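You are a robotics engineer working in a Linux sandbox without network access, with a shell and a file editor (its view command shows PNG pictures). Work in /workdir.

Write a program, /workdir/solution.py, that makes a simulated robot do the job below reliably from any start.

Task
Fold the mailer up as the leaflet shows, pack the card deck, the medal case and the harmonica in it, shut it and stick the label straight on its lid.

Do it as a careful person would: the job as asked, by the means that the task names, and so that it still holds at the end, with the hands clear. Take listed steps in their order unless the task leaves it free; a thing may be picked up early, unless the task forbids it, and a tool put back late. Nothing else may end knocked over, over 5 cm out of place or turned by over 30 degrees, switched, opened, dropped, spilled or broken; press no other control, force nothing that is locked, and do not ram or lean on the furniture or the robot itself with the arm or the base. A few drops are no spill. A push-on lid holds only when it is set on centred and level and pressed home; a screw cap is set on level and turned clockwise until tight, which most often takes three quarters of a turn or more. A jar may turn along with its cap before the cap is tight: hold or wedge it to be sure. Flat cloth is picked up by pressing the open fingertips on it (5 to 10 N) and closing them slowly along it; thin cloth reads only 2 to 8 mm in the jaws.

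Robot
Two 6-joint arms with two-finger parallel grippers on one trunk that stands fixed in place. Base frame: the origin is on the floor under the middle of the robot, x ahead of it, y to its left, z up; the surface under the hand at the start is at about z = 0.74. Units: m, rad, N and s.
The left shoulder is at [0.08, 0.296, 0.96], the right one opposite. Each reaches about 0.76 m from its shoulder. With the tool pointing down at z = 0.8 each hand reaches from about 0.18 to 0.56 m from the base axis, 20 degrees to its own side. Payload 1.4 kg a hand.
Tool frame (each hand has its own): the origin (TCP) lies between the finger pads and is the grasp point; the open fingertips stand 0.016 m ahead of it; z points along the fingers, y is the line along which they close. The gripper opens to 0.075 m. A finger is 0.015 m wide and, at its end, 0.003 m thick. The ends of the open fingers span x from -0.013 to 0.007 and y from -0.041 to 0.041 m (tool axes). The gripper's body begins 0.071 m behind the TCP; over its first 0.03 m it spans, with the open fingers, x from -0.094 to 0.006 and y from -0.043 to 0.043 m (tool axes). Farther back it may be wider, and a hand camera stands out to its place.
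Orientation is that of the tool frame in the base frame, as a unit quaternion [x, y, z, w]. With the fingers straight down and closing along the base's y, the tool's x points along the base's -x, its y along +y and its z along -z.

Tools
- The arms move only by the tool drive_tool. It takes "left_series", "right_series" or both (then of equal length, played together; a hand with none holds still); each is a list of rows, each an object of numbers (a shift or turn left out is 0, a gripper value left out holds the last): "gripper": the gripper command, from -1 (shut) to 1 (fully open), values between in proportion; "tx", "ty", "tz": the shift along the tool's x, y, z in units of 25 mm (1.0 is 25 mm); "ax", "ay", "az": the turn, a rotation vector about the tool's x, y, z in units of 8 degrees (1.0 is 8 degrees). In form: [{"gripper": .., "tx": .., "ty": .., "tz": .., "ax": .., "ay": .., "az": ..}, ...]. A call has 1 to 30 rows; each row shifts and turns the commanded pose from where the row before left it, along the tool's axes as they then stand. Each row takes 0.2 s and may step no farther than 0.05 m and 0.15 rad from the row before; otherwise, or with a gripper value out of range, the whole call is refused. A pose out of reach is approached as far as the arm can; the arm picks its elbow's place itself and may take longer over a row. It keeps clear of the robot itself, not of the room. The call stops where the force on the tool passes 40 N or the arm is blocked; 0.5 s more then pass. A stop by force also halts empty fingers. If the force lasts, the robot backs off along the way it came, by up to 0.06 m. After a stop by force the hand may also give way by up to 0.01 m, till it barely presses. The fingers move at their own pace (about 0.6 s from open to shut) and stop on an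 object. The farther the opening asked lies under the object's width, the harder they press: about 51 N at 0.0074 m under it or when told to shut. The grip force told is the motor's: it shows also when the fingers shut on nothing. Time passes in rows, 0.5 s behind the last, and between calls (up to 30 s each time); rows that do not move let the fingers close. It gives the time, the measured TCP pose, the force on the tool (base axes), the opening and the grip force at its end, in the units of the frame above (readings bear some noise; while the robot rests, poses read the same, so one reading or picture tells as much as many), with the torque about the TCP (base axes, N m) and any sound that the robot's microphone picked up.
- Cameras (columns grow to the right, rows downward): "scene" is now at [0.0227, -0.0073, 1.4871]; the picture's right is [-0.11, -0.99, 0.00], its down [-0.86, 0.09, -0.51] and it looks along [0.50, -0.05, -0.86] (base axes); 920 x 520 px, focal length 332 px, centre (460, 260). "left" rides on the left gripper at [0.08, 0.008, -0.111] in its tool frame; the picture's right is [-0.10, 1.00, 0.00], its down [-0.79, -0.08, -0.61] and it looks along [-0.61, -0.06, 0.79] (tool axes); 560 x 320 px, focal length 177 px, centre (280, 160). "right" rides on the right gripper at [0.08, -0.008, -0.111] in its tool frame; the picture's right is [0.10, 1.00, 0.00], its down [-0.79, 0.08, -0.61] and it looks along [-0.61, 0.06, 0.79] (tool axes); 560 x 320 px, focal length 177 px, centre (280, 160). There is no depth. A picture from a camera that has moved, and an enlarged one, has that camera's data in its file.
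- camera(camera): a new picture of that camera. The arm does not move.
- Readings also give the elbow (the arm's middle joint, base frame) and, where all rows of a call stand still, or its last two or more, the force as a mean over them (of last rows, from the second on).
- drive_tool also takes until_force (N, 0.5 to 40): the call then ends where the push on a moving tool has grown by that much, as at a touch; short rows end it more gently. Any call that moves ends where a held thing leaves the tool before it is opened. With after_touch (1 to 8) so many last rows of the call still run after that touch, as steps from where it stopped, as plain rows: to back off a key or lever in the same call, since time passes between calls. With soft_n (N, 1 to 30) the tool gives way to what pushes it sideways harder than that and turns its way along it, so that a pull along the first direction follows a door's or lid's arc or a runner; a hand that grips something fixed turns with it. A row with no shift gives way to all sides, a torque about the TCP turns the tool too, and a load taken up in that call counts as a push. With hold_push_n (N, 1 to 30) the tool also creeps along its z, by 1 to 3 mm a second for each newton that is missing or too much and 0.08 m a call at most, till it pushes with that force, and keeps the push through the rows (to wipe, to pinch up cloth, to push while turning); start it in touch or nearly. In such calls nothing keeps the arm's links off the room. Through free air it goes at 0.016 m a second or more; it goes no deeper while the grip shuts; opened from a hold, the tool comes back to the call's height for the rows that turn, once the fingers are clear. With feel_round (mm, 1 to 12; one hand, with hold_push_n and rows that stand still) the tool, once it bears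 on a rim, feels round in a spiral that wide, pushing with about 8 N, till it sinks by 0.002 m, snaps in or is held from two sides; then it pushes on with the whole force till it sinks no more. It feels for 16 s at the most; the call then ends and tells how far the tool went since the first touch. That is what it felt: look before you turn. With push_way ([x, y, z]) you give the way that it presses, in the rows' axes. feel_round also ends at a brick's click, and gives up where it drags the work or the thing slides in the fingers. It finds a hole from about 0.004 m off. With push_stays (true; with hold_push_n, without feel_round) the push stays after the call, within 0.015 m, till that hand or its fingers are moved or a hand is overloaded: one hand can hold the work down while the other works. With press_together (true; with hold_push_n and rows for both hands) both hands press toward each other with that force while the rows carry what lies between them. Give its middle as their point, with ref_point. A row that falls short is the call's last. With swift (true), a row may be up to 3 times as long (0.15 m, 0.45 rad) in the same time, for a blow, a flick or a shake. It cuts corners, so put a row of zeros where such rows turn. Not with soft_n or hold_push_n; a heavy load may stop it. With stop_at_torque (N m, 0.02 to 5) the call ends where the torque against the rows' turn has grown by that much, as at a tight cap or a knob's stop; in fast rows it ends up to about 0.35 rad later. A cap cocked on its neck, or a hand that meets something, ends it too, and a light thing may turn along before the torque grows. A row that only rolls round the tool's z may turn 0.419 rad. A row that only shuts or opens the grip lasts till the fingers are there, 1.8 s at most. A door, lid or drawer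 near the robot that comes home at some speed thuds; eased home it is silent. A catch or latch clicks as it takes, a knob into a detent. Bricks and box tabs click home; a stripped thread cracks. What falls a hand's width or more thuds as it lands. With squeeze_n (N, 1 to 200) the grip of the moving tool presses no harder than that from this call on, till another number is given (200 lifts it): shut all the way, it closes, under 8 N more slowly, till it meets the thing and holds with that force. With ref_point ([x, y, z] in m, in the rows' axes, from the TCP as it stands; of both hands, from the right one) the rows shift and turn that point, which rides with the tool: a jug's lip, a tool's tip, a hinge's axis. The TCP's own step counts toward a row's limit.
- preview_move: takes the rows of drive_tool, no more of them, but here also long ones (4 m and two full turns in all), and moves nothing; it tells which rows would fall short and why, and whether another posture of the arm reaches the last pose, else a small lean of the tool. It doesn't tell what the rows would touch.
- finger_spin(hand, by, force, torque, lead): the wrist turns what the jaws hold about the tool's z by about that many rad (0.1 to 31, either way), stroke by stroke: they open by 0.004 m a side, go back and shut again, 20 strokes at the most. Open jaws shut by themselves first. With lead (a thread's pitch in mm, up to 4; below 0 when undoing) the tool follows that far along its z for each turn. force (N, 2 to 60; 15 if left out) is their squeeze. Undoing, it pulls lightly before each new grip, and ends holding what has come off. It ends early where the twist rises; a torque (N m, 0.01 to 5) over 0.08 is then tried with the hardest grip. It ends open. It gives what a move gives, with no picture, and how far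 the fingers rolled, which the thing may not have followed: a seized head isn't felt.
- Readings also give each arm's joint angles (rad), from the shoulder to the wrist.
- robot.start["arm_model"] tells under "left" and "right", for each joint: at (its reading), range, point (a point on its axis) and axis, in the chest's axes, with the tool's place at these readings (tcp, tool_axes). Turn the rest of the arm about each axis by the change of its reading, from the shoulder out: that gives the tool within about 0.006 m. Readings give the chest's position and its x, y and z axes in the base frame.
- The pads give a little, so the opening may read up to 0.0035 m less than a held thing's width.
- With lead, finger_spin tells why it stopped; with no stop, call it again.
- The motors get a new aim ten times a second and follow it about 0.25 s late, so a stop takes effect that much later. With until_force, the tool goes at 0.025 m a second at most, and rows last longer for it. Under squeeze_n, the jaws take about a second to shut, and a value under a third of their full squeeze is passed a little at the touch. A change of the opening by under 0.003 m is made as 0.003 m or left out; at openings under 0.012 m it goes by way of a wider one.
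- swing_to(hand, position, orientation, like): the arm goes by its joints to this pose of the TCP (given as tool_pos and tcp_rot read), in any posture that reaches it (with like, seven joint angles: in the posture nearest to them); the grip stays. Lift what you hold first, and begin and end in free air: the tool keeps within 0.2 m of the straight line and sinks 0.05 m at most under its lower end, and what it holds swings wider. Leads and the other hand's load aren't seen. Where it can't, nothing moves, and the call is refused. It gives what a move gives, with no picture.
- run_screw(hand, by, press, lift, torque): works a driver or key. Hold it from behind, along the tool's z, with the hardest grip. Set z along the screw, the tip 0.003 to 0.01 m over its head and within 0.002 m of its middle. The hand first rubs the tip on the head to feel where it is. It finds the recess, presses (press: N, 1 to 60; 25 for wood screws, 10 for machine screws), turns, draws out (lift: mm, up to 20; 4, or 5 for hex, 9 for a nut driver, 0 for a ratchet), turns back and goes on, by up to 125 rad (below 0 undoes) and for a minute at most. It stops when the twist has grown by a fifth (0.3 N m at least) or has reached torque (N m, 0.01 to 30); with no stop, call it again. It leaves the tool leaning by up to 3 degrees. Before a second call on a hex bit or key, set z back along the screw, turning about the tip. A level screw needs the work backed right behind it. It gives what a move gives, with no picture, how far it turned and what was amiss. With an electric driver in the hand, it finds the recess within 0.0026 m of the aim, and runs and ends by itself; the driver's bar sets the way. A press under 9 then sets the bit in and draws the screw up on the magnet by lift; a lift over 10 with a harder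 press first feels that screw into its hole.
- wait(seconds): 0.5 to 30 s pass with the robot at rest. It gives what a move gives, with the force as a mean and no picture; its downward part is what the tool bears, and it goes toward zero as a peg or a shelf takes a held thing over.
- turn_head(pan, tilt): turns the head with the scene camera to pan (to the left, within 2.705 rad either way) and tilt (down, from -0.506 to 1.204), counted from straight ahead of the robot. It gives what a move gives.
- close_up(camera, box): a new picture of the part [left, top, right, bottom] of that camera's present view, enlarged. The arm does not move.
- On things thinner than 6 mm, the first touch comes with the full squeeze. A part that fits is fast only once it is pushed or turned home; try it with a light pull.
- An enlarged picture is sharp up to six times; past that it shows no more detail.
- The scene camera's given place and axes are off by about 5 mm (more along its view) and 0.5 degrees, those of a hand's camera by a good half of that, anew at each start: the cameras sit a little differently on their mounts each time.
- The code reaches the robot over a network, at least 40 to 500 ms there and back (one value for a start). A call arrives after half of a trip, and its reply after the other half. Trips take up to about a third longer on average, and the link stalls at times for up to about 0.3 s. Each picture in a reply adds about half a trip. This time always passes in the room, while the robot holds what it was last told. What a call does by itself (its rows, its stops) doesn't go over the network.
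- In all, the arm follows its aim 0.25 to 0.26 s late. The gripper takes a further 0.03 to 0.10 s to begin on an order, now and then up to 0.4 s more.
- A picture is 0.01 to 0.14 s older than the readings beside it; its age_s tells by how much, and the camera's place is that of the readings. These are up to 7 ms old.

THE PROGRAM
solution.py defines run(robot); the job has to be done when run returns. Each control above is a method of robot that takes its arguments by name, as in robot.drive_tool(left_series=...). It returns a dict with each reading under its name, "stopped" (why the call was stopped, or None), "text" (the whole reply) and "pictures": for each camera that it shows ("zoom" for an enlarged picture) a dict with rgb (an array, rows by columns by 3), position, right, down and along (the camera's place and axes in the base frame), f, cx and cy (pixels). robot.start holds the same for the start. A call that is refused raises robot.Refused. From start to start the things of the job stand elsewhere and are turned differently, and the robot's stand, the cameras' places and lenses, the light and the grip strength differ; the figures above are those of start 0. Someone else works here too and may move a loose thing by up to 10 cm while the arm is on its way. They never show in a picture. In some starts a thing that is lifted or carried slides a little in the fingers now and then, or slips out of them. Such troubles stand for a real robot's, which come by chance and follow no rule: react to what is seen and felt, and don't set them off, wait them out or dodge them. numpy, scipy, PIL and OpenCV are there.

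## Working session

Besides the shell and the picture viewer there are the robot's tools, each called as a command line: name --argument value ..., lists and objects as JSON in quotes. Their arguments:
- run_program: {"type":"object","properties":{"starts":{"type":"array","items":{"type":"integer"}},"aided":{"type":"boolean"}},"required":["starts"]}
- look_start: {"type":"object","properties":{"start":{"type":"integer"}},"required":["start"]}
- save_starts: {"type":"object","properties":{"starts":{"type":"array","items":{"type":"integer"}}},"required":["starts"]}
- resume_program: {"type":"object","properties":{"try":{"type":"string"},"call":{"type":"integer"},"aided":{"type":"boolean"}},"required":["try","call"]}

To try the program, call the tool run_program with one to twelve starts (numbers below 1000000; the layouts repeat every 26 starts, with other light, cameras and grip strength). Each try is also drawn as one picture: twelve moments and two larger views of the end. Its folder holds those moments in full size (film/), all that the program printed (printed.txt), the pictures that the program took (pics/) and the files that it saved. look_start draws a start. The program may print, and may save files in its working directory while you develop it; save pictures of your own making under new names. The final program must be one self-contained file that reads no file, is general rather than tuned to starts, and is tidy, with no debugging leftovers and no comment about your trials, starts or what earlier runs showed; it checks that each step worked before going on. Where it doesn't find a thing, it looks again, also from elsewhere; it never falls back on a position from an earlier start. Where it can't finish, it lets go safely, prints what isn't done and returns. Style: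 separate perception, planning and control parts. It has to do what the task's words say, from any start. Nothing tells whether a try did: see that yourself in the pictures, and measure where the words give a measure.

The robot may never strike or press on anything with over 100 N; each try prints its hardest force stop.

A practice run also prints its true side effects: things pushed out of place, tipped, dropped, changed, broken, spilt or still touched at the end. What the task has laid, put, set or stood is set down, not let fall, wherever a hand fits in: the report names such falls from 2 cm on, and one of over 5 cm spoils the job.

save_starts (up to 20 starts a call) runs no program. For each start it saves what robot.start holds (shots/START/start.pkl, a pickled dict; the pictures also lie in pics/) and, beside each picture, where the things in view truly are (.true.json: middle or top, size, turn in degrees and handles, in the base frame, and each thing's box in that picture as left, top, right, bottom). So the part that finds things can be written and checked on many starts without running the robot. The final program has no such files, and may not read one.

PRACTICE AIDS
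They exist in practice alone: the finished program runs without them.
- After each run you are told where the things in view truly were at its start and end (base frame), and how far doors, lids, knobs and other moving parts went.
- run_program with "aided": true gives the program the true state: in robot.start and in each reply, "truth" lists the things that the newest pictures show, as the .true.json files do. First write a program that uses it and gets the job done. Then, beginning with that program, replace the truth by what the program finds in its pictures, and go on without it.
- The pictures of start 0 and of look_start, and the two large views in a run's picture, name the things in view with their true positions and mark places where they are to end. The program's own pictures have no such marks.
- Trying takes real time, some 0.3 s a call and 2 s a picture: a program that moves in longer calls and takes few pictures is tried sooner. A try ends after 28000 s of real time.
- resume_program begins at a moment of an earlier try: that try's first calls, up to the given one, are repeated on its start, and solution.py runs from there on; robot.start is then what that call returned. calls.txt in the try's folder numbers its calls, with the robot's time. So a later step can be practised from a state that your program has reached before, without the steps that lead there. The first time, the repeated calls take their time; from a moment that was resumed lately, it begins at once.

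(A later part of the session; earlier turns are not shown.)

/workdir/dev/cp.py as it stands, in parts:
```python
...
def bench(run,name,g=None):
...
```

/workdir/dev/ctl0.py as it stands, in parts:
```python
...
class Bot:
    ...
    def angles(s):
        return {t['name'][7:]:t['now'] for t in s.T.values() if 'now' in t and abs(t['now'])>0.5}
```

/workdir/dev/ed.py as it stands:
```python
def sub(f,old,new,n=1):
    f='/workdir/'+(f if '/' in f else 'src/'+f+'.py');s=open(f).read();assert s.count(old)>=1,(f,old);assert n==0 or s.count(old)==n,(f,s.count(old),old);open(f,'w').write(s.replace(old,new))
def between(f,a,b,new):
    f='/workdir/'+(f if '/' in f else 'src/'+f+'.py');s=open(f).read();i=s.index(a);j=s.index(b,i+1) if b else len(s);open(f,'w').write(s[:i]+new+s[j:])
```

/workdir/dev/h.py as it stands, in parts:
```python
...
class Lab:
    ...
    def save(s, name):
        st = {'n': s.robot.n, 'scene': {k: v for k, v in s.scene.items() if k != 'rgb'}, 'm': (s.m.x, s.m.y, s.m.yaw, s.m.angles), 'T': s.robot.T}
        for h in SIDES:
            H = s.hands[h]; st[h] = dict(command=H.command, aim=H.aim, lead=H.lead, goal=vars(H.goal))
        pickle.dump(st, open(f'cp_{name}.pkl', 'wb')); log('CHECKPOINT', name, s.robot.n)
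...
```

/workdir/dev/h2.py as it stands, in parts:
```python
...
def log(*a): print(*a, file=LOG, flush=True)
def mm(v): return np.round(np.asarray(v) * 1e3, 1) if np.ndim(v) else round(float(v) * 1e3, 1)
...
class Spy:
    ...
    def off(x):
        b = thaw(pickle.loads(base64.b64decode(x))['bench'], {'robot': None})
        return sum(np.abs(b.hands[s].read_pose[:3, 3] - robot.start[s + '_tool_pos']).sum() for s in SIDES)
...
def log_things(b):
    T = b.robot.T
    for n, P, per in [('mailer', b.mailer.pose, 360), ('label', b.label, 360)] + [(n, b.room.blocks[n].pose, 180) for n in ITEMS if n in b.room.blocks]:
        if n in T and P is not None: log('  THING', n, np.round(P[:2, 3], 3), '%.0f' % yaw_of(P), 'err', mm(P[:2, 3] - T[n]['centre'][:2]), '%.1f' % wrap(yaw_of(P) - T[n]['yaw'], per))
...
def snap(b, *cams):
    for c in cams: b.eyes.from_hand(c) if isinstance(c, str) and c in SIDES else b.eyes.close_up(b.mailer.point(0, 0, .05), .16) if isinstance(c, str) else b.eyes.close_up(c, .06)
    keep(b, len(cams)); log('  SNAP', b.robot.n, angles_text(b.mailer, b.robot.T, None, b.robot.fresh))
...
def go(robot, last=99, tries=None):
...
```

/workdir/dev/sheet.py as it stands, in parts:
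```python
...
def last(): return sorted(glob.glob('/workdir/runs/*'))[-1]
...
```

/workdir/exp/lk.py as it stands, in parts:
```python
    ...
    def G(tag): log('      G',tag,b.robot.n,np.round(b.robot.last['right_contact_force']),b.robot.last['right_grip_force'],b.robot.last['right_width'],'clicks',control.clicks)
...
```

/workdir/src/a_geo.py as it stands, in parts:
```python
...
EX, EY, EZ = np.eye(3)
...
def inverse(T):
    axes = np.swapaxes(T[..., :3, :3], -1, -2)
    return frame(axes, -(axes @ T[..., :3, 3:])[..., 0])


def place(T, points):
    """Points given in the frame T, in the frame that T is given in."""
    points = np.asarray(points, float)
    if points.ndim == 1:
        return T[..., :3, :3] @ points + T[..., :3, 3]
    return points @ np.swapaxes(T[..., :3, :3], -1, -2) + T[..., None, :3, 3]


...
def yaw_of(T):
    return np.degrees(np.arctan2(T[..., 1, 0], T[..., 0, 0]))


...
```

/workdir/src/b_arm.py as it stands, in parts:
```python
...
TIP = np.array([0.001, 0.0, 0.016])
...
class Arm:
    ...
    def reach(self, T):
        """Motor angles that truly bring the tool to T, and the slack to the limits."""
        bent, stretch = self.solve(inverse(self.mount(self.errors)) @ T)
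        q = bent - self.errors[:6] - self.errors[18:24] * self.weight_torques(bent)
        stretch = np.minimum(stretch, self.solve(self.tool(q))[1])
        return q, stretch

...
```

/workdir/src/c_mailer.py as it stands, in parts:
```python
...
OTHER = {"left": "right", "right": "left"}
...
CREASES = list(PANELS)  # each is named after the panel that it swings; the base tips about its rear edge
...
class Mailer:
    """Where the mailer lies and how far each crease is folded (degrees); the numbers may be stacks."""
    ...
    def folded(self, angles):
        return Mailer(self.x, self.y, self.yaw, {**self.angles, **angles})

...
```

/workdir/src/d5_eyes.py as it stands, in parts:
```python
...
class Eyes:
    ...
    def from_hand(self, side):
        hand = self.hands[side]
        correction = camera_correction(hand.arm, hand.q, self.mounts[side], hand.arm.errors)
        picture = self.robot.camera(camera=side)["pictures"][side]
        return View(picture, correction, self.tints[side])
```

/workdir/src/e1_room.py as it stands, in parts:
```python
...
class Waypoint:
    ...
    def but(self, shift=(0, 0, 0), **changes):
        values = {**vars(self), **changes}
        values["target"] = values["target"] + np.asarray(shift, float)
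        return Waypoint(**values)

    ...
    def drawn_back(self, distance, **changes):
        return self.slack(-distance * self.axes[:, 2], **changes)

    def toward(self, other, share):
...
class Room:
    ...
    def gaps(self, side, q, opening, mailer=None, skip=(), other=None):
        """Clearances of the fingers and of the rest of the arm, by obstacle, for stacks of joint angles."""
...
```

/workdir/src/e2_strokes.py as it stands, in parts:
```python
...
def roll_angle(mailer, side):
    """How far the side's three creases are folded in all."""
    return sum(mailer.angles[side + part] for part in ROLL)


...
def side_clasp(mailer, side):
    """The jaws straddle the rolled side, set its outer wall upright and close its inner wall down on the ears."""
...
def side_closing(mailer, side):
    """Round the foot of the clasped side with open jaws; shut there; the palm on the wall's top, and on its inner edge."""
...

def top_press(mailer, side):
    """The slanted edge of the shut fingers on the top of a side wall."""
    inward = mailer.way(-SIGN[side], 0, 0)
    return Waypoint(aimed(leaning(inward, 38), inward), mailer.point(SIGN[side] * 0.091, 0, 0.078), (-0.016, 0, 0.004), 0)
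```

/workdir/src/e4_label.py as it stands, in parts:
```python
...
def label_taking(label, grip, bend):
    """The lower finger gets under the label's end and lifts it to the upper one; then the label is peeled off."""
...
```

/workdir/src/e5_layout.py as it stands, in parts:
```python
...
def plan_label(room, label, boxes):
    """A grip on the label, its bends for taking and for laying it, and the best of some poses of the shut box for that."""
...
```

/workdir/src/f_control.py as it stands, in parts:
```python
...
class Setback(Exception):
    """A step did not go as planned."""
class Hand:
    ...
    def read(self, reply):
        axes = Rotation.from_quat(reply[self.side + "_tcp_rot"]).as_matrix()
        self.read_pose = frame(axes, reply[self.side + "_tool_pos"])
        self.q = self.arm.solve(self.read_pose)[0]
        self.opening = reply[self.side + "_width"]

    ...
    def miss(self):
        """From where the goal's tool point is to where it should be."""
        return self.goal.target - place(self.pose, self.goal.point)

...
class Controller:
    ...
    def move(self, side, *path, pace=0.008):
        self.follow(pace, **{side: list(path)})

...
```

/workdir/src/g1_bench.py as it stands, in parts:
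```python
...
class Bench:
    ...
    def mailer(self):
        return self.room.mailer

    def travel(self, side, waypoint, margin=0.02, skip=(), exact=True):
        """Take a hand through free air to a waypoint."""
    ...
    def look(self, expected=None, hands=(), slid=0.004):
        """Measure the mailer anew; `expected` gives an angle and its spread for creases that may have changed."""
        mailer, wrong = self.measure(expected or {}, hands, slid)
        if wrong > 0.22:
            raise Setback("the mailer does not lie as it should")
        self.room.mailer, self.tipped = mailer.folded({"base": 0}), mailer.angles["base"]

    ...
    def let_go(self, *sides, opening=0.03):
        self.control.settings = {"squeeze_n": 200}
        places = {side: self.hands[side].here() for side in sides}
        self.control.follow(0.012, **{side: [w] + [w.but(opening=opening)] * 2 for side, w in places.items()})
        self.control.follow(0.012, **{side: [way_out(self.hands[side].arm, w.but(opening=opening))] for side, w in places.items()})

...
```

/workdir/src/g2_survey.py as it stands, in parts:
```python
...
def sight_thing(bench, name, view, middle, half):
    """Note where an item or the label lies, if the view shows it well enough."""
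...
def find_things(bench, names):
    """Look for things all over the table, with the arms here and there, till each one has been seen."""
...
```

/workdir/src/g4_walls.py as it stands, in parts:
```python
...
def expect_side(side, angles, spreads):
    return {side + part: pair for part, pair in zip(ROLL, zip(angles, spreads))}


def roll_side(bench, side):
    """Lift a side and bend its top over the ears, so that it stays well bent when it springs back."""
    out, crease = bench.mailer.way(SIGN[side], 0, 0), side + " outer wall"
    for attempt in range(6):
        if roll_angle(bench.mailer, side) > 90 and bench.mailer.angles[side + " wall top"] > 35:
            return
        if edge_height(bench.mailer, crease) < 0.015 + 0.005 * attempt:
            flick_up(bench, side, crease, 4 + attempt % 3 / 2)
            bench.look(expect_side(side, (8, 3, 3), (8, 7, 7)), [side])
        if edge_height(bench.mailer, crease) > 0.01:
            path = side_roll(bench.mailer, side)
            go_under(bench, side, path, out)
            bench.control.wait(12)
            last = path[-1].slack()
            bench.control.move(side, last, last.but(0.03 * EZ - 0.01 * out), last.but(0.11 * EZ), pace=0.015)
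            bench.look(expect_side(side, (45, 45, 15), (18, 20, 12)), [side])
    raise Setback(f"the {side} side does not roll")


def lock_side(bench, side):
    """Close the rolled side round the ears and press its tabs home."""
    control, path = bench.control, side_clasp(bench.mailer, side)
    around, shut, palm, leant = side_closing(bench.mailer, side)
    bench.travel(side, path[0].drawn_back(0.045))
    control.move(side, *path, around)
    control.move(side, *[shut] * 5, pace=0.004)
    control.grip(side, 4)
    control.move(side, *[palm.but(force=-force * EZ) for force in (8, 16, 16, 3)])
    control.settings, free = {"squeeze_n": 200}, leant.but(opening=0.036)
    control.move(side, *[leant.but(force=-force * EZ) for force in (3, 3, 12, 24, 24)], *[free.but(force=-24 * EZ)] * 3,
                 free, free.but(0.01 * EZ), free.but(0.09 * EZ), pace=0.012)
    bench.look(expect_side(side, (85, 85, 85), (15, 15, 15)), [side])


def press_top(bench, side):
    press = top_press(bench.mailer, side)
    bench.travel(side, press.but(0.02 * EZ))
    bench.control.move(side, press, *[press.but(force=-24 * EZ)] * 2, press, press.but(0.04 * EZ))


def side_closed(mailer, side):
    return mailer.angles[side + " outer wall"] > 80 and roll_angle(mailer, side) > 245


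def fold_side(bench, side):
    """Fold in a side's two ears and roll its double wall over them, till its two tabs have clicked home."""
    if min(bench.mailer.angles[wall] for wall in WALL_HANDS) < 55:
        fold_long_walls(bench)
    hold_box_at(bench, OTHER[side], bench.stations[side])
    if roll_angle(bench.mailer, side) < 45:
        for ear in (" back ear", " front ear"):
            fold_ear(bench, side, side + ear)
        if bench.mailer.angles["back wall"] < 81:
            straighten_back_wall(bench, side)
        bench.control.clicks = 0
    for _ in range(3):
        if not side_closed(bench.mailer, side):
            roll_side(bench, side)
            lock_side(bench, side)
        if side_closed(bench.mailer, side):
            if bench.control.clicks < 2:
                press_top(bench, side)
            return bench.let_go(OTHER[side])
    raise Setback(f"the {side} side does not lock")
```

resume_program --try "runs/089_start74" --call 203 --aided true

```text
start 74: the program ran to its end; ended at 581 s after 42 calls; force stops 0; side effects: keepsake box front is still touched; picture: runs/090_start74/film.png
truly, at the start (base frame, m): mailer middle [0.406, -0.004, 0.741], turned -27.0 degrees; card deck middle [0.481, 0.466, 0.748], turned 120.0 degrees; mailer inside top [0.407, 0.0, 0.743], turned -27.0 degrees; medal case middle [0.37, 0.392, 0.748], turned 160.0 degrees; harmonica middle [0.602, -0.256, 0.748], turned 151.0 degrees; label middle [0.383, -0.391, 0.815], turned -79.0 degrees; mailer left back ear middle [0.34, 0.135, 0.741], turned to 0.0 degrees (shut 90.0, open 0.0); mailer left outer wall middle [0.285, 0.057, 0.741], turned to -0.0 degrees (shut 90.0, open 0.0); mailer left wall top middle [0.249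, 0.075, 0.741], turned to 0.0 degrees (shut 90.0, open 0.0); mailer left inner wall middle [0.214, 0.092, 0.741], turned to 0.0 degrees (shut 90.0, open 0.0); mailer left lid wing middle [0.389, 0.216, 0.741], turned to 0.0 degrees (shut 90.0, open 0.0); mailer back wall middle [0.449, 0.081, 0.741], turned to -0.0 degrees (shut 90.0, open 0.0); mailer front wall middle [0.363, -0.089, 0.741], turned to 0.0 degrees (shut 90.0, open 0.0); mailer left front ear middle [0.255, -0.034, 0.741], turned to -0.0 degrees (shut 90.0, open 0.0); mailer lid middle [0.491, 0.165, 0.741], turned to -0.0 degrees (shut 90.0, open 0.0); mailer right front ear middle [0.472, -0.143, 0.741], turned to -0.0 degrees (shut 90.0, open 0.0)
truly, at the end (base frame, m): mailer middle [0.42, 0.013, 0.742], turned -99.0 degrees; card deck middle [0.481, 0.466, 0.748], turned 120.0 degrees; mailer inside top [0.424, 0.013, 0.743], turned -99.0 degrees; medal case middle [0.37, 0.392, 0.748], turned 160.0 degrees; harmonica middle [0.602, -0.256, 0.748], turned 151.0 degrees; label middle [0.383, -0.391, 0.815], turned -79.0 degrees; mailer right wall top middle [0.405, -0.081, 0.814], turned to 94.9 degrees (shut 90.0, open 0.0); mailer right lid wing middle [0.466, -0.11, 0.872], turned to -0.2 degrees (shut 90.0, open 0.0); mailer front wall middle [0.361, 0.023, 0.778], turned to 88.2 degrees (shut 90.0, open 0.0); mailer left front ear middle [0.38, 0.143, 0.777], turned to -1.0 degrees (shut 90.0, open 0.0); mailer right outer wall middle [0.405, -0.084, 0.778], turned to 89.7 degrees (shut 90.0, open 0.0); mailer right inner wall middle [0.406, -0.078, 0.778], turned to 85.4 degrees (shut 90.0, open 0.0); mailer right back ear middle [0.439, -0.086, 0.778], turned to 89.5 degrees (shut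 90.0, open 0.0); mailer right front ear middle [0.372, -0.075, 0.777], turned to 89.5 degrees (shut 90.0, open 0.0); mailer lid middle [0.484, 0.003, 0.872], turned to -0.3 degrees (shut 90.0, open 0.0); mailer left outer wall middle [0.442, 0.146, 0.742], turned to 0.1 degrees (shut 90.0, open 0.0)
truly, parts that move: mailer left back ear turns from 90 (shut) to 0 (open) degrees: 0 at the start, -0.9 to 0 on the way, -0.8 at the end; mailer left outer wall turns from 90 (shut) to 0 (open) degrees: -0 at the start, -0 to 0.1 on the way, 0.1 at the end; mailer left wall top turns from 90 (shut) to 0 (open) degrees: 0 at the start, 0 to 0 on the way, -0 at the end; mailer left inner wall turns from 90 (shut) to 0 (open) degrees: 0 at the start, 0 to 0 on the way, -0 at the end; mailer left lid wing turns from 90 (shut) to 0 (open) degrees: 0 at the start, 0 to 1.4 on the way, 1.4 at the end; mailer back wall turns from 90 (shut) to 0 (open) degrees: -0 at the start, -0 to 89.9 on the way, 87.9 at the end; mailer front wall turns from 90 (shut) to 0 (open) degrees: 0 at the start, 0 to 88.2 on the way, 88.2 at the end; mailer left front ear turns from 90 (shut) to 0 (open) degrees: -0 at the start, -1 to -0 on the way, -1 at the end
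```

```bash
cd /workdir && grep -E "PROBE|SETB|Error|  G |heard|STOP|CHECK|TEXT" runs/090_start74/log.txt | cut -c1-170
```

```text
      G shut 208 [0. 1. 1.] 37.0 0.0085 clicks 0
      G a0.006 209 [0. 2. 0.] 37.6 0.0085 clicks 0
      G b0.006 210 [1. 2. 1.] 38.1 0.0085 clicks 0
   PROBE 211 o0.006 BW=83.4 FW=88.0 RBE=89.6 RFE=89.6 ROW=90.0 RWT=68.0 RIW=112.0 miss [-2.1 -1.3 -3.1] w 8.5 clicks 0
      G shut 212 [-0.  1.  0.] 37.3 0.0085 clicks 0
      G a0.007 213 [1. 1. 0.] 37.8 0.0085 clicks 0
      G b0.007 214 [0. 2. 0.] 37.2 0.0085 clicks 0
   PROBE 215 o0.007 BW=83.4 FW=88.0 RBE=89.6 RFE=89.6 ROW=90.0 RWT=68.0 RIW=112.0 miss [-2.1 -1.3 -3.1] w 8.5 clicks 0
      G shut 216 [0. 1. 0.] 37.6 0.0085 clicks 0
      G a0.008 217 [0. 1. 1.] 37.5 0.0085 clicks 0
      G b0.008 218 [1. 1. 0.] 37.7 0.0085 clicks 0
   PROBE 219 o0.008 BW=83.4 FW=88.0 RBE=89.6 RFE=89.6 ROW=90.0 RWT=68.0 RIW=112.0 miss [-2.1 -1.3 -3.1] w 8.5 clicks 0
      G shut 220 [0. 2. 1.] 37.4 0.0085 clicks 0
      G a0.009 221 [0. 1. 0.] 57.5 0.0084 clicks 0
      G b0.009 222 [-0.  1.  2.] 57.9 0.0084 clicks 0
   PROBE 223 o0.009 BW=83.3 FW=88.1 RBE=89.6 RFE=89.6 ROW=90.0 RWT=69.4 RIW=110.7 miss [-2.1 -1.5 -3.1] w 8.4 clicks 0
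      G shut 224 [1. 0. 0.] 57.1 0.0084 clicks 0
      G a0.01 225 [0. 1. 1.] 21.3 0.0089 clicks 0
      G b0.01 226 [-0.  0. -0.] 0.2 0.0098 clicks 0
   PROBE 227 o0.01 BW=83.1 FW=87.8 RBE=89.5 RFE=89.6 ROW=89.9 RWT=72.8 RIW=106.8 miss [-2.  -1.7 -2.7] w 9.8 clicks 0
      G shut 228 [0. 0. 1.] 59.9 0.0084 clicks 0
      G a0.012 229 [0. 0. 0.] 0.0 0.0124 clicks 0
      G b0.012 230 [0. 0. 1.] 0.1 0.0124 clicks 0
   PROBE 231 o0.012 BW=83.1 FW=87.9 RBE=89.5 RFE=89.5 ROW=89.8 RWT=72.9 RIW=106.3 miss [-2.  -1.4 -2.6] w 12.4 clicks 0
      G shut 232 [0. 1. 0.] 60.3 0.0084 clicks 0
      G palm 233 [-4.  0. 26.] 59.9 0.0084 clicks 0
      G p0.008 234 [-5. -1. 25.] 59.7 0.0084 clicks 0
   PROBE 235 p0.008 BW=83.1 FW=87.9 RBE=89.9 RFE=89.8 ROW=90.3 RWT=73.6 RIW=106.6 miss [ 3.2 -0.5 -0.1] w 8.4 clicks 0
   TEXT 238 heard: click, click
      G p0.009 238 [-1. -1. 24.] 6.6 0.0097 clicks 2
   PROBE 239 p0.009 BW=83.8 FW=88.0 RBE=90.1 RFE=89.8 ROW=90.1 RWT=88.1 RIW=92.2 miss [ 3.6 -0.3  1. ] w 9.7 clicks 2
   PROBE 241 leant BW=87.9 FW=88.1 RBE=89.6 RFE=89.6 ROW=89.8 RWT=94.7 RIW=85.6 miss [ 2.2 -2.2  1.8] w 20.9 clicks 2
   PROBE 243 free24 BW=87.9 FW=88.1 RBE=89.5 RFE=89.5 ROW=89.6 RWT=94.9 RIW=85.4 miss [ 1.6 -7.9  3.4] w 35.9 clicks 2
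   PROBE 245 end FW=88.2 RBE=89.5 RFE=89.5 ROW=89.7 RWT=94.9 RIW=85.4 miss [0.4 0.2 0.5] w 35.9 clicks 2
```

```bash
cd /workdir && cp -r src old/src17 && python3 - <<'EOF'
import sys; sys.path.insert(0,'dev')
from ed import *
between('g4_walls','def lock_side(bench, side):','def fold_side(bench, side):','''def side_closed(mailer, side):
    return mailer.angles[side + " outer wall"] > 80 and roll_angle(mailer, side) > 245


def lock_side(bench, side):
    """Close the rolled side round the ears and press its tabs home; they go in only once the jaws ease off."""
    control, (around, shut, palm, leant) = bench.control, side_closing(bench.mailer, side)
    if side_closed(bench.mailer, side):
        path = [shut.drawn_back(depth, opening=around.opening) for depth in (0.05, 0)]
    else:
        path = [*side_clasp(bench.mailer, side), around]
    bench.travel(side, path[0].drawn_back(0.045))
    control.move(side, *path)
    control.move(side, *[shut] * 5, pace=0.004)
    for play in (0.0015, 0.002, 0.003):
        eased = palm.but(opening=bench.hands[side].opening + play, force=-24 * EZ)
        control.move(side, *[palm.but(force=-force * EZ) for force in (8, 16, 24)], *[eased] * 5)
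        if control.clicks >= 2:
            break
        control.move(side, *[palm.but(force=-3 * EZ)] * 5)
    free = leant.but(opening=around.opening)
    control.move(side, control.hands[side].goal.but(force=-3 * EZ), *[leant.but(force=-force * EZ) for force in (3, 3, 12, 24, 24)],
                 *[free.but(force=-24 * EZ)] * 3, free, free.but(0.01 * EZ), free.but(0.09 * EZ), pace=0.012)
    bench.look(expect_side(side, (85, 85, 85), (15, 15, 15)), [side])


''')
sub('g4_walls','''            roll_side(bench, side)
            lock_side(bench, side)
        if side_closed(bench.mailer, side):
            if bench.control.clicks < 2:
                press_top(bench, side)
            return bench.let_go(OTHER[side])
    raise Setback(f"the {side} side does not lock")''','''            roll_side(bench, side)
        lock_side(bench, side)
        if side_closed(bench.mailer, side) and bench.control.clicks >= 2:
            break
    if not side_closed(bench.mailer, side):
        raise Setback(f"the {side} side does not lock")
    bench.let_go(OTHER[side])''')
s=open('src/e2_strokes.py').read(); s=s[:s.index('\n\ndef top_press')]; open('src/e2_strokes.py','w').write(s)
EOF
cat dev/ed.py; tail -5 src/e2_strokes.py; sed -n '/^def side_closed/,$p' src/g4_walls.py; grep -n "top_press\|press_top" src/*.py; dev/lg 86_start67 "== 10" "zzz" 200 | head -60
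```

```text
def sub(f,old,new,n=1):
    f='/workdir/'+(f if '/' in f else 'src/'+f+'.py');s=open(f).read();assert s.count(old)>=1,(f,old);assert n==0 or s.count(old)==n,(f,s.count(old),old);open(f,'w').write(s.replace(old,new))
def between(f,a,b,new):
    f='/workdir/'+(f if '/' in f else 'src/'+f+'.py');s=open(f).read();i=s.index(a);j=s.index(b,i+1) if b else len(s);open(f,'w').write(s[:i]+new+s[j:])
    low = hand_axes(inward, 0, camera, 38)
    return (Waypoint(low, mailer.point(sign * 0.084, 0.024, 0.016), opening=0.036),
            Waypoint(low, mailer.point(sign * 0.095, 0.024, 0.016), opening=0),
            Waypoint(hand_axes(inward, 0, camera, 40), mailer.point(sign * 0.095, -0.034, 0.076), PALM, 0),
            Waypoint(hand_axes(inward, -10, camera, 40), mailer.point(sign * 0.0898, -0.034, 0.076), PALM, 0.021))
def side_closed(mailer, side):
    return mailer.angles[side + " outer wall"] > 80 and roll_angle(mailer, side) > 245


def lock_side(bench, side):
    """Close the rolled side round the ears and press its tabs home; they go in only once the jaws ease off."""
    control, (around, shut, palm, leant) = bench.control, side_closing(bench.mailer, side)
    if side_closed(bench.mailer, side):
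        path = [shut.drawn_back(depth, opening=around.opening) for depth in (0.05, 0)]
    else:
        path = [*side_clasp(bench.mailer, side), around]
    bench.travel(side, path[0].drawn_back(0.045))
    control.move(side, *path)
    control.move(side, *[shut] * 5, pace=0.004)
    for play in (0.0015, 0.002, 0.003):
        eased = palm.but(opening=bench.hands[side].opening + play, force=-24 * EZ)
        control.move(side, *[palm.but(force=-force * EZ) for force in (8, 16, 24)], *[eased] * 5)
        if control.clicks >= 2:
            break
        control.move(side, *[palm.but(force=-3 * EZ)] * 5)
    free = leant.but(opening=around.opening)
    control.move(side, control.hands[side].goal.but(force=-3 * EZ), *[leant.but(force=-force * EZ) for force in (3, 3, 12, 24, 24)],
                 *[free.but(force=-24 * EZ)] * 3, free, free.but(0.01 * EZ), free.but(0.09 * EZ), pace=0.012)
    bench.look(expect_side(side, (85, 85, 85), (15, 15, 15)), [side])


def fold_side(bench, side):
    """Fold in a side's two ears and roll its double wall over them, till its two tabs have clicked home."""
    if min(bench.mailer.angles[wall] for wall in WALL_HANDS) < 55:
        fold_long_walls(bench)
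    hold_box_at(bench, OTHER[side], bench.stations[side])
    if roll_angle(bench.mailer, side) < 45:
        for ear in (" back ear", " front ear"):
            fold_ear(bench, side, side + ear)
        if bench.mailer.angles["back wall"] < 81:
            straighten_back_wall(bench, side)
        bench.control.clicks = 0
    for _ in range(3):
        if not side_closed(bench.mailer, side):
            roll_side(bench, side)
        lock_side(bench, side)
        if side_closed(bench.mailer, side) and bench.control.clicks >= 2:
            break
    if not side_closed(bench.mailer, side):
        raise Setback(f"the {side} side does not lock")
    bench.let_go(OTHER[side])
== 10 stick the label on
  label_on_lid 475 (False, {'centre': [0.405, -0.368, 0.815], 'yaw': -105.0, 'tilt': 0, 'foot_top_z': [0.814, 0.816]})
  plan_label  (-15, -1) 44 44 (0.43 0.00 -94.24)
  plan_pokes  left m28
   TEXT 480 stopped in row 13 (right hand): the force on the tool passed its limit at 40 N (the readings are from after the stop); the commanded pose is now the measured one
   STOP 480 stopped in row 13 (right hand): the force on the tool passed its limit at 40 N (the readings are from after the stop); the commanded pose is now the measured one
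  SETBACK 482 a move was stopped: stopped in row 13 (right hand): the force on the tool passed its limit at 40 N (the readings are from after the stop); the commanded pose is now the measured one < se
   483 let_go r at(352 -15 85) miss(0 -2 -2) F(-0 -1 -0) w15
   484 let_go r at(332 -49 118) miss(1 -0 -0) F(-0 -0 0) w15
  LOOK 490 0.427 0.000 -94.2 e+0,+8,-0.2 w0.02 LID=94 LFE=84(90) LWT=89(95) RFE=85(90) RWT=94(86)
  LOOK 491 0.427 -0.000 -94.2 e+0,+8,-0.2 w0.04 LID=93 LFE=84(90) LWT=89(95) RFE=85(90) RWT=94(86)
  LOOK 492 0.427 -0.001 -94.2 e+0,+7,-0.2 w0.04 LID=89 LFE=84(90) LWT=89(95) RFE=85(90) RWT=94(86)
  LOOK 493 0.427 0.000 -94.3 e+0,+8,-0.3 w0.05 LID=94 LFE=83(90) LWT=89(95) RFE=85(90) RWT=94(86)
  label_on_lid 493 (False, {'centre': [0.221, -0.421, 0.982], 'yaw': 115.0, 'tilt': 91, 'foot_top_z': [0.927, 1.036]})
  plan_label  (-15, -1) 44 44 (0.43 0.00 -94.26)
  plan_pokes  left m28
  SETBACK 508 not to be seen: label < stick_label take_label find_things
  LOOK 514 0.427 -0.000 -94.1 e+0,+8,-0.1 w0.03 LID=93 LFE=82(90) LWT=89(95) RFE=85(90) RWT=94(86)
  LOOK 515 0.427 0.001 -94.3 e+0,+9,-0.3 w0.02 LID=94 LFE=83(90) LWT=89(95) RFE=85(90) RWT=94(86)
  LOOK 516 0.427 0.000 -94.2 e+0,+8,-0.2 w0.04 LID=93 LFE=83(90) LWT=89(95) RFE=85(90) RWT=94(86)
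  LOOK 517 0.427 0.001 -94.2 e+0,+9,-0.2 w0.05 LID=94 LFE=83(90) LWT=89(95) RFE=85(90) RWT=93(86)
  label_on_lid 517 (False, {'centre': [0.223, -0.401, 0.979], 'yaw': 66.0, 'tilt': 90, 'foot_top_z': [0.932, 1.025]})
  plan_label  (-15, -1) 44 44 (0.43 0.00 -94.17)
  plan_pokes  left m28
  SETBACK 532 not to be seen: label < stick_label take_label find_things
  LOOK 538 0.427 0.000 -94.2 e+0,+8,-0.2 w0.02 LID=93 LFE=82(90) LWT=89(95) RFE=85(90) RWT=94(86)
  LOOK 539 0.427 -0.000 -94.2 e+0,+8,-0.2 w0.02 LID=92 LFE=82(90) LWT=89(95) RFE=85(90) RWT=94(86)
  LOOK 540 0.427 -0.001 -94.2 e+0,+7,-0.2 w0.04 LID=89 LFE=82(90) LWT=89(95) RFE=85(90) RWT=94(86)
  LOOK 541 0.429 -0.000 -94.2 e+2,+8,-0.2 w0.05 LID=91 LFE=82(90) LWT=89(95) RFE=85(90) RWT=94(86)
  label_on_lid 541 (False, {'centre': [0.225, -0.403, 0.982], 'yaw': 79.0, 'tilt': 95, 'foot_top_z': [0.935, 1.028]})
  plan_label  (-15, -1) 44 44 (0.43 -0.00 -94.21)
  plan_pokes  left m28
  SETBACK 556 not to be seen: label < stick_label take_label find_things
  LOOK 562 0.427 -0.000 -94.2 e+0,+8,-0.2 w0.02 LID=92 LFE=82(90) LWT=89(95) RFE=85(90) RWT=94(86)
  LOOK 563 0.427 -0.000 -94.2 e+0,+8,-0.2 w0.02 LID=93 LFE=82(90) LWT=89(95) RFE=85(90) RWT=94(86)
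  LOOK 564 0.427 -0.001 -94.2 e+0,+7,-0.2 w0.04 LID=89 LFE=81(90) LWT=89(95) RFE=85(90) RWT=94(86)
  LOOK 565 0.427 -0.000 -94.2 e+0,+8,-0.2 w0.04 LID=92 LFE=81(90) LWT=89(95) RFE=85(90) RWT=94(86)
  label_on_lid 565 (False, {'centre': [0.219, -0.401, 0.981], 'yaw': 81.0, 'tilt': 86, 'foot_top_z': [0.933, 1.028]})
  plan_label  (-15, -1) 44 44 (0.43 -0.00 -94.19)
  plan_pokes  left m28
  SETBACK 580 not to be seen: label < stick_label take_label find_things
GAVE UP 10 not to be seen: label
```

```bash
cd /workdir && sed -n '474,484p' runs/086_start67/calls.txt | cut -c1-300; grep -n "SETBACK 482" runs/086_start67/log.txt | cut -c150-500; ls runs/086_start67/pics | awk -F_ '$1>=470 && $1<=492' | grep png | tr '\n' ' '; ls runs/086_start67/film; grep -n "def feeder_blocks" -A12 src/*.py; grep -n "^FEEDER\|^LABEL " src/*.py
```

```text
474 1374.6 s drive_tool
475 1375.0 s close_up
476 1376.2 s close_up
477 1382.2 s drive_tool
478 1383.4 s swing_to
479 1383.8 s camera
480 1387.7 s drive_tool
481 1388.8 s swing_to
482 1389.9 s swing_to
483 1391.6 s drive_tool
484 1393.5 s drive_tool
 stop); the commanded pose is now the measured one < send halt
480_zoom.png 481_left.png 482_right.png 00_0s.png
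01_84s.png
02_214s.png
03_373s.png
04_656s.png
05_924s.png
06_1405s.png
07_1473s.png
08_1504s.png
09_1538s.png
10_1581s.png
11_1599s.png
src/c_mailer.py:171:def feeder_blocks(label):
src/c_mailer.py-172-    """The feeder under a label, and the label's end that juts out from it."""
src/c_mailer.py-173-    return {"feeder": Block(place(label, [0, 0.038, -0.0375]), yaw_of(label), (0.12, 0.118, 0.075)),
src/c_mailer.py-174-            "label": Block(place(label, [0, -0.033, -0.002]), yaw_of(label), (0.07, 0.024, 0.004))}
src/c_mailer.py-175-
src/c_mailer.py-176-
src/c_mailer.py-177-ITEMS = {"card deck": (0.088, 0.056, 0.017), "medal case": (0.08, 0.05, 0.017), "harmonica": (0.102, 0.027, 0.017)}
src/c_mailer.py-178-LABEL = (0.07, 0.09)
src/c_mailer.py-179-LABEL_Z = TABLE_Z + 0.075
src/c_mailer.py-180-PLATFORM = Block((-0.05, 0, 0.885), 0, (0.41, 0.84, 0.045))
src/c_mailer.py-181-TRUNK = Block((-0.03, 0, 1.1), 0, (0.18, 0.14, 0.9))
src/c_mailer.py:178:LABEL = (0.07, 0.09)
```

```bash
cd /workdir && ls runs/086_start67/pics | grep png | tail -75 | tr '\n' ' '; cat dev/cp.py dev/chk.py; sed -n '/^def find_feeder/,/^def /p;/^def find_label/,/^def /p' src/d3_things.py
```

```text
353_zoom.png 354_left.png 360_zoom.png 361_left.png 369_zoom.png 370_left.png 377_zoom.png 378_left.png 387_zoom.png 388_left.png 398_zoom.png 399_left.png 409_zoom.png 416_zoom.png 420_left.png 433_zoom.png 436_left.png 449_zoom.png 453_right.png 466_zoom.png 480_zoom.png 481_left.png 482_right.png 497_zoom.png 498_right.png 510_zoom.png 511_left.png 512_right.png 529_zoom.png 530_zoom.png 533_right.png 543_scene.png 544_zoom.png 545_zoom.png 546_zoom.png 547_zoom.png 548_zoom.png 551_right.png 553_scene.png 556_scene.png 559_scene.png 562_scene.png 567_scene.png 568_zoom.png 569_zoom.png 570_zoom.png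 571_zoom.png 572_zoom.png 575_right.png 577_scene.png 580_scene.png 583_scene.png 586_scene.png 591_scene.png 592_zoom.png 593_zoom.png 594_zoom.png 595_zoom.png 596_zoom.png 599_right.png 601_scene.png 604_scene.png 607_scene.png 610_scene.png 615_scene.png 616_zoom.png 617_zoom.png 618_zoom.png 619_zoom.png 620_zoom.png 623_right.png 625_scene.png 628_scene.png 631_scene.png 634_scene.png # load a checkpoint's bench offline:  g,b=bench('082_start0','5_back')
import sys;sys.path.insert(0,'/workdir/dev')
from chk import *
import pickle
def bench(run,name,g=None):
    g=g or load()
    def thaw(o,memo):
        if isinstance(o,dict): return {k:thaw(v,memo) for k,v in o.items()}
        if isinstance(o,list): return [thaw(v,memo) for v in o]
        if isinstance(o,tuple) and len(o) and isinstance(o[0],str) and o[0][0]=='@':
            if o[0]=='@robot': return None
            if o[0]=='@obj':
                x=memo[o[1]]=object.__new__(g[o[2]]);vars(x).update(thaw(o[3],memo))
            return memo[o[1]]
        return o
    return g,thaw(pickle.load(open(f'/workdir/runs/{run}/cp_{name}.pkl','rb'))['bench'],{})
# offline check of strokes: chk(g,b,side,path,shapes)
import sys;sys.path.insert(0,'/workdir/dev')
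import glob,numpy as np,u
from mock import mock_bench
np.set_printoptions(suppress=True,linewidth=200,precision=2)
def load():
    g={};exec(compile(''.join(open(f).read() for f in sorted(glob.glob('/workdir/src/*.py'))),'src','exec'),g);return g
def chk(b,side,path,shapes=None,tag=''):
    h=b.hands[side];q,s=h.arm.reach(np.array([w.pose for w in path]));_,push=h.motor_aims(path);s2=h.arm.solve(h.arm.tool(q+push))[1]
    out=[]
    for k,w in enumerate(path):
        G=b.room.gaps(side,q[k],w.opening or 0,mailer=shapes[k*len(shapes)//len(path)] if shapes else None,skip=['arm','card deck','medal case','harmonica'])
        n=min(G,key=lambda n:G[n][1]);out.append((G[n][1],n,k))
    print(tag,side,'slack %.2f@%d cmd %.2f'%(s.min(),s.argmin(),s2.min()),'give %.2f'%abs(push).max(),'body %.0f %s@%d'%(min(out)[0]*1e3,*min(out)[1:]),'n',len(path))
def find_label(view, plane, half, yaws, ground):
    """The label's frame, if it lies in `plane` with `ground` pixels around it, and a score."""
    width = view.scale(plane[:3, 3]) * 0.005
    white = cv2.morphologyEx(label_pixels(view).astype(np.uint8), cv2.MORPH_CLOSE, disc(max(width, 1))) > 0
    inside, around = signed(white, ground & ~white), signed(ground & ~white, white)
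    for step in (0.003, 0.001):
        found, score = match_shape(view, plane, half, yaws, step, lambda yaw: [spun(rectangle(*LABEL), yaw)],
                                   inside, around, 0.008)
        plane, yaws, half = plane @ level(*found, 0), np.arange(-5, 5.1, 0.5), (0.008, 0.008)
    return plane, score


def find_feeder(view, middle, half):
def find_feeder(view, middle, half):
    """The frame of the label on its feeder, whose overhanging end lies toward -y, and a score."""
    feeder = (view.blue > 0.11) & (view.red < 0.13) & (view.light < view.ground_light - 0.3)
    label, score = find_label(view, level(*middle[:2], 0, LABEL_Z), half, np.arange(0, 180, 4), feeder | view.table)
    ends = [np.mean(plane_map(view, feeder, label @ level(0, y, 0, 0), (0.04, 0.012), 0.003)) for y in (0.08, -0.08)]
    return label @ level(0, 0, 180 * (ends[1] > ends[0]), 0), min(score, max(ends))


def find_table(view):
```

```bash
cd /workdir/dev && cat > t67.py <<'EOF'
from cp import *
g,b=bench('086_start67','10'); globals().update({k:v for k,v in g.items() if not k.startswith('__')})
L=b.label; print(L[:3,3],yaw_of(L))
closing,peel=label_taking(L,(-15,-1),44); h=b.hands['right']
for w in closing[:5]+peel:
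    q,s=h.arm.reach(w.pose); G=b.room.gaps('right',q,w.opening,skip=['arm'])
    print(np.round(q,2),'slack %.2f'%s,{k:tuple(np.round(np.array(v)*1e3)) for k,v in G.items() if min(v)<.03}, np.round(1e3*place(inverse(L),place(w.pose,[TIP+[x,y*w.opening/2,0] for x in (-.005,.005) for y in (-1,1)]))).tolist())
EOF
python3 t67.py; cd ..; python3 -c "
from PIL import Image
a=Image.open('runs/086_start67/pics/533_right.png').resize((1120,640)); a.save('dev/t.png')"
```

```text
[ 0.41 -0.36  0.81] -104.50000000000001
[-0.32  0.11  2.69 -0.19  0.92  1.1 ] slack 0.36 {'label': (np.float64(16.0), np.float64(91.0)), 'body': (np.float64(111.0), np.float64(24.0))} [[-11.0, -33.0, 31.0], [-11.0, -61.0, 3.0], [-2.0, -35.0, 33.0], [-2.0, -63.0, 4.0]]
[-0.25  0.23  2.67 -0.33  0.96  1.16] slack 0.38 {'feeder': (np.float64(15.0), np.float64(76.0)), 'label': (np.float64(6.0), np.float64(66.0))} [[-5.0, -16.0, 15.0], [-5.0, -43.0, -14.0], [5.0, -17.0, 16.0], [5.0, -45.0, -12.0]]
[-0.25  0.22  2.66 -0.31  0.96  1.17] slack 0.39 {'feeder': (np.float64(17.0), np.float64(76.0)), 'label': (np.float64(-1.0), np.float64(65.0))} [[-5.0, -13.0, 17.0], [-5.0, -38.0, -9.0], [5.0, -15.0, 18.0], [5.0, -40.0, -7.0]]
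[-0.24  0.18  2.64 -0.26  0.96  1.17] slack 0.41 {'feeder': (np.float64(11.0), np.float64(80.0)), 'label': (np.float64(6.0), np.float64(70.0))} [[-5.0, -18.0, 19.0], [-5.0, -29.0, 7.0], [5.0, -19.0, 21.0], [5.0, -31.0, 9.0]]
[-0.25  0.2   2.66 -0.29  0.96  1.16] slack 0.39 {'feeder': (np.float64(11.0), np.float64(80.0)), 'label': (np.float64(6.0), np.float64(70.0))} [[-5.0, -29.0, 7.0], [-5.0, -29.0, 7.0], [5.0, -31.0, 9.0], [5.0, -31.0, 9.0]]
[-0.26  0.09  2.65 -0.17  0.95  1.16] slack 0.40 {'feeder': (np.float64(29.0), np.float64(97.0)), 'label': (np.float64(26.0), np.float64(86.0))} [[-5.0, -33.0, 27.0], [-5.0, -33.0, 27.0], [5.0, -35.0, 29.0], [5.0, -35.0, 29.0]]
[-0.27 -0.05  2.61  0.02  0.95  1.14] slack 0.43 {} [[-5.0, -39.0, 57.0], [-5.0, -39.0, 57.0], [5.0, -41.0, 59.0], [5.0, -41.0, 59.0]]
[-0.28 -0.17  2.56  0.2   0.94  1.13] slack 0.49 {} [[-5.0, -45.0, 87.0], [-5.0, -45.0, 87.0], [5.0, -47.0, 89.0], [5.0, -47.0, 89.0]]
```

View /workdir/dev/t.png

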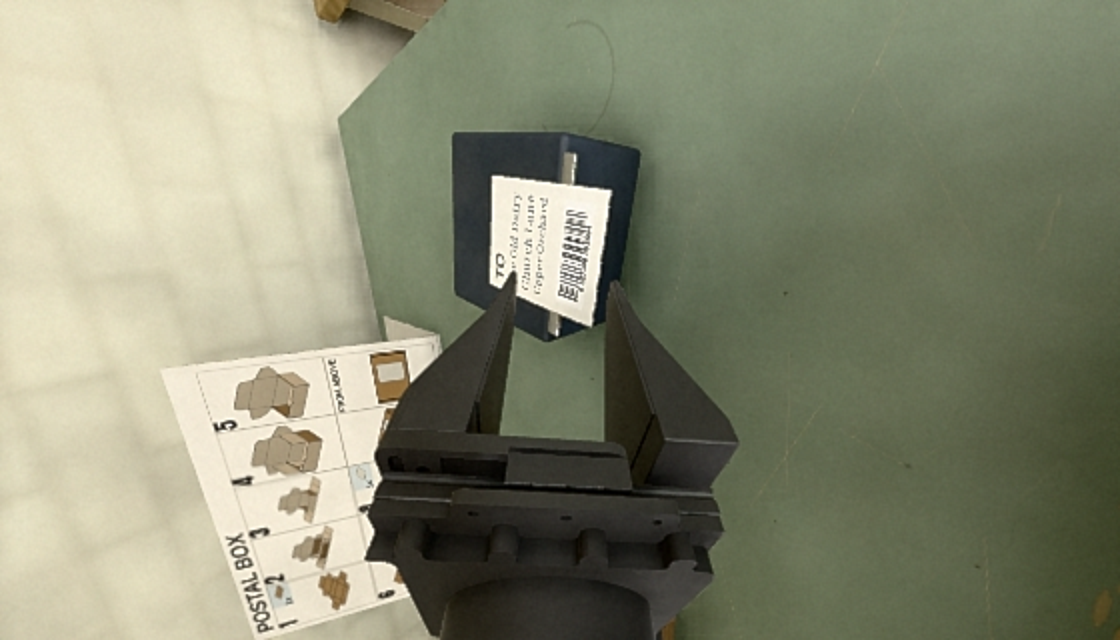

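```bash
cd /workdir && cat > exp/tl.py <<'EOF'
def run(robot):
    go(robot,2); b=bench=BENCHES[-1]; c=b.control
    def G(tag): log('      G',tag,b.robot.n,np.round(b.robot.last['right_contact_force']),np.round(b.robot.last['right_wrist_torque'],1),b.robot.last['right_width'],'miss',mm(b.hands['right'].miss()))
    try:
        find_things(b,['label']); log_things(b)
        box=Mailer(.43,0,-94).folded({n:90 for n in CREASES if n!='base'})
        grip,bend,*_=plan_label(b.room,b.label,[box])
        if abs(b.label[0,3]-.41)<.01 and abs(b.label[1,3]+.365)<.01: grip,bend=(-15,-1),44
        closing, peeling = label_taking(b.label, grip, bend)
        b.travel('right',closing[0].but(.03*EZ),.012)
        for w in closing[:5]+closing[3::-1]: c.move('right',w.but(.03*EZ),pace=.006); G('air')
        b.travel('right',closing[0].but(.015*EZ),.012); l0=b.label
        sight_thing(bench, "label", bench.eyes.from_hand("right"), b.label[:3, 3], (0.03, 0.03)); log('shift',mm((b.label-l0)[:3,3]))
        closing, peeling = label_taking(b.label, grip, bend)
        for w in closing[:2]+[closing[2],closing[2].toward(closing[3],.5)]+closing[3:5]: c.move('right',w,pace=.006); G('real'); snap(b,'right')
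        c.move('right',*closing[4:],pace=.006); G('shut')
        for w in peeling: c.move('right',w); G('peel')
        snap(b,'right'); log(b.robot.T['label'])
    except Exception: log(traceback.format_exc()[-600:])
EOF
dev/mk dbg+tl
```

```text
(no output)
```

run_program --starts '[67]' --aided true

```text
start 67: the program ran to its end; ended at 153 s after 82 calls; force stops 0; side effects: keepsake label is still touched; picture: runs/091_start67/film.png
truly, at the start (base frame, m): mailer middle [0.418, -0.069, 0.741], turned 63.0 degrees; card deck middle [0.286, 0.422, 0.748], turned 114.0 degrees; mailer inside top [0.414, -0.068, 0.743], turned 63.0 degrees; medal case middle [0.652, 0.236, 0.748], turned -25.0 degrees; harmonica middle [0.238, -0.352, 0.748], turned 91.0 degrees; label middle [0.405, -0.368, 0.815], turned -105.0 degrees; mailer left outer wall middle [0.356, -0.189, 0.741], turned to -0.0 degrees (shut 90.0, open 0.0); mailer left wall top middle [0.337, -0.225, 0.741], turned to 0.0 degrees (shut 90.0, open 0.0); mailer left back ear middle [0.278, -0.134, 0.741], turned to 0.0 degrees (shut 90.0, open 0.0); mailer left inner wall middle [0.319, -0.26, 0.741], turned to 0.0 degrees (shut 90.0, open 0.0); mailer left front ear middle [0.446, -0.221, 0.741], turned to -0.0 degrees (shut 90.0, open 0.0); mailer back wall middle [0.333, -0.026, 0.741], turned to -0.0 degrees (shut 90.0, open 0.0); mailer front wall middle [0.502, -0.113, 0.741], turned to 0.0 degrees (shut 90.0, open 0.0); mailer left lid wing middle [0.197, -0.084, 0.741], turned to 0.0 degrees (shut 90.0, open 0.0); label feeder middle [0.442, -0.378, 0.777], turned -105.0 degrees; mailer lid middle [0.25, 0.018, 0.741], turned to -0.0 degrees (shut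 90.0, open 0.0)
truly, at the end (base frame, m): mailer middle [0.418, -0.069, 0.741], turned 63.0 degrees; card deck middle [0.286, 0.422, 0.748], turned 114.0 degrees; mailer inside top [0.414, -0.068, 0.743], turned 63.0 degrees; medal case middle [0.652, 0.236, 0.748], turned -25.0 degrees; harmonica middle [0.238, -0.352, 0.748], turned 91.0 degrees; label middle [0.383, -0.365, 0.882], turned -105.0 degrees; label feeder middle [0.442, -0.378, 0.777], turned -105.0 degrees; mailer left inner wall middle [0.319, -0.26, 0.741], turned to 0.0 degrees (shut 90.0, open 0.0); mailer left wall top middle [0.337, -0.225, 0.741], turned to 0.0 degrees (shut 90.0, open 0.0); mailer left front ear middle [0.446, -0.221, 0.741], turned to -0.0 degrees (shut 90.0, open 0.0); mailer left outer wall middle [0.356, -0.189, 0.741], turned to -0.0 degrees (shut 90.0, open 0.0); mailer left back ear middle [0.278, -0.134, 0.741], turned to 0.0 degrees (shut 90.0, open 0.0); mailer front wall middle [0.502, -0.113, 0.741], turned to 0.0 degrees (shut 90.0, open 0.0); mailer left lid wing middle [0.197, -0.084, 0.741], turned to 0.0 degrees (shut 90.0, open 0.0); mailer back wall middle [0.333, -0.026, 0.741], turned to -0.0 degrees (shut 90.0, open 0.0); mailer right lid wing middle [0.302, 0.119, 0.741], turned to 0.0 degrees (shut 90.0, open 0.0)
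truly, parts that move: mailer left outer wall turns from 90 (shut) to 0 (open) degrees: -0 at the start, -0 to -0 on the way, -0 at the end; mailer left wall top turns from 90 (shut) to 0 (open) degrees: 0 at the start, 0 to 0 on the way, 0 at the end; mailer left back ear turns from 90 (shut) to 0 (open) degrees: 0 at the start, 0 to 0 on the way, 0 at the end; mailer left inner wall turns from 90 (shut) to 0 (open) degrees: 0 at the start, 0 to 0 on the way, 0 at the end; mailer left front ear turns from 90 (shut) to 0 (open) degrees: -0 at the start, -0 to -0 on the way, -0 at the end; mailer back wall turns from 90 (shut) to 0 (open) degrees: -0 at the start, -0 to -0 on the way, -0 at the end; mailer front wall turns from 90 (shut) to 0 (open) degrees: 0 at the start, 0 to 0 on the way, 0 at the end; mailer left lid wing turns from 90 (shut) to 0 (open) degrees: 0 at the start, 0 to 0 on the way, 0 at the end
DONE 2
```

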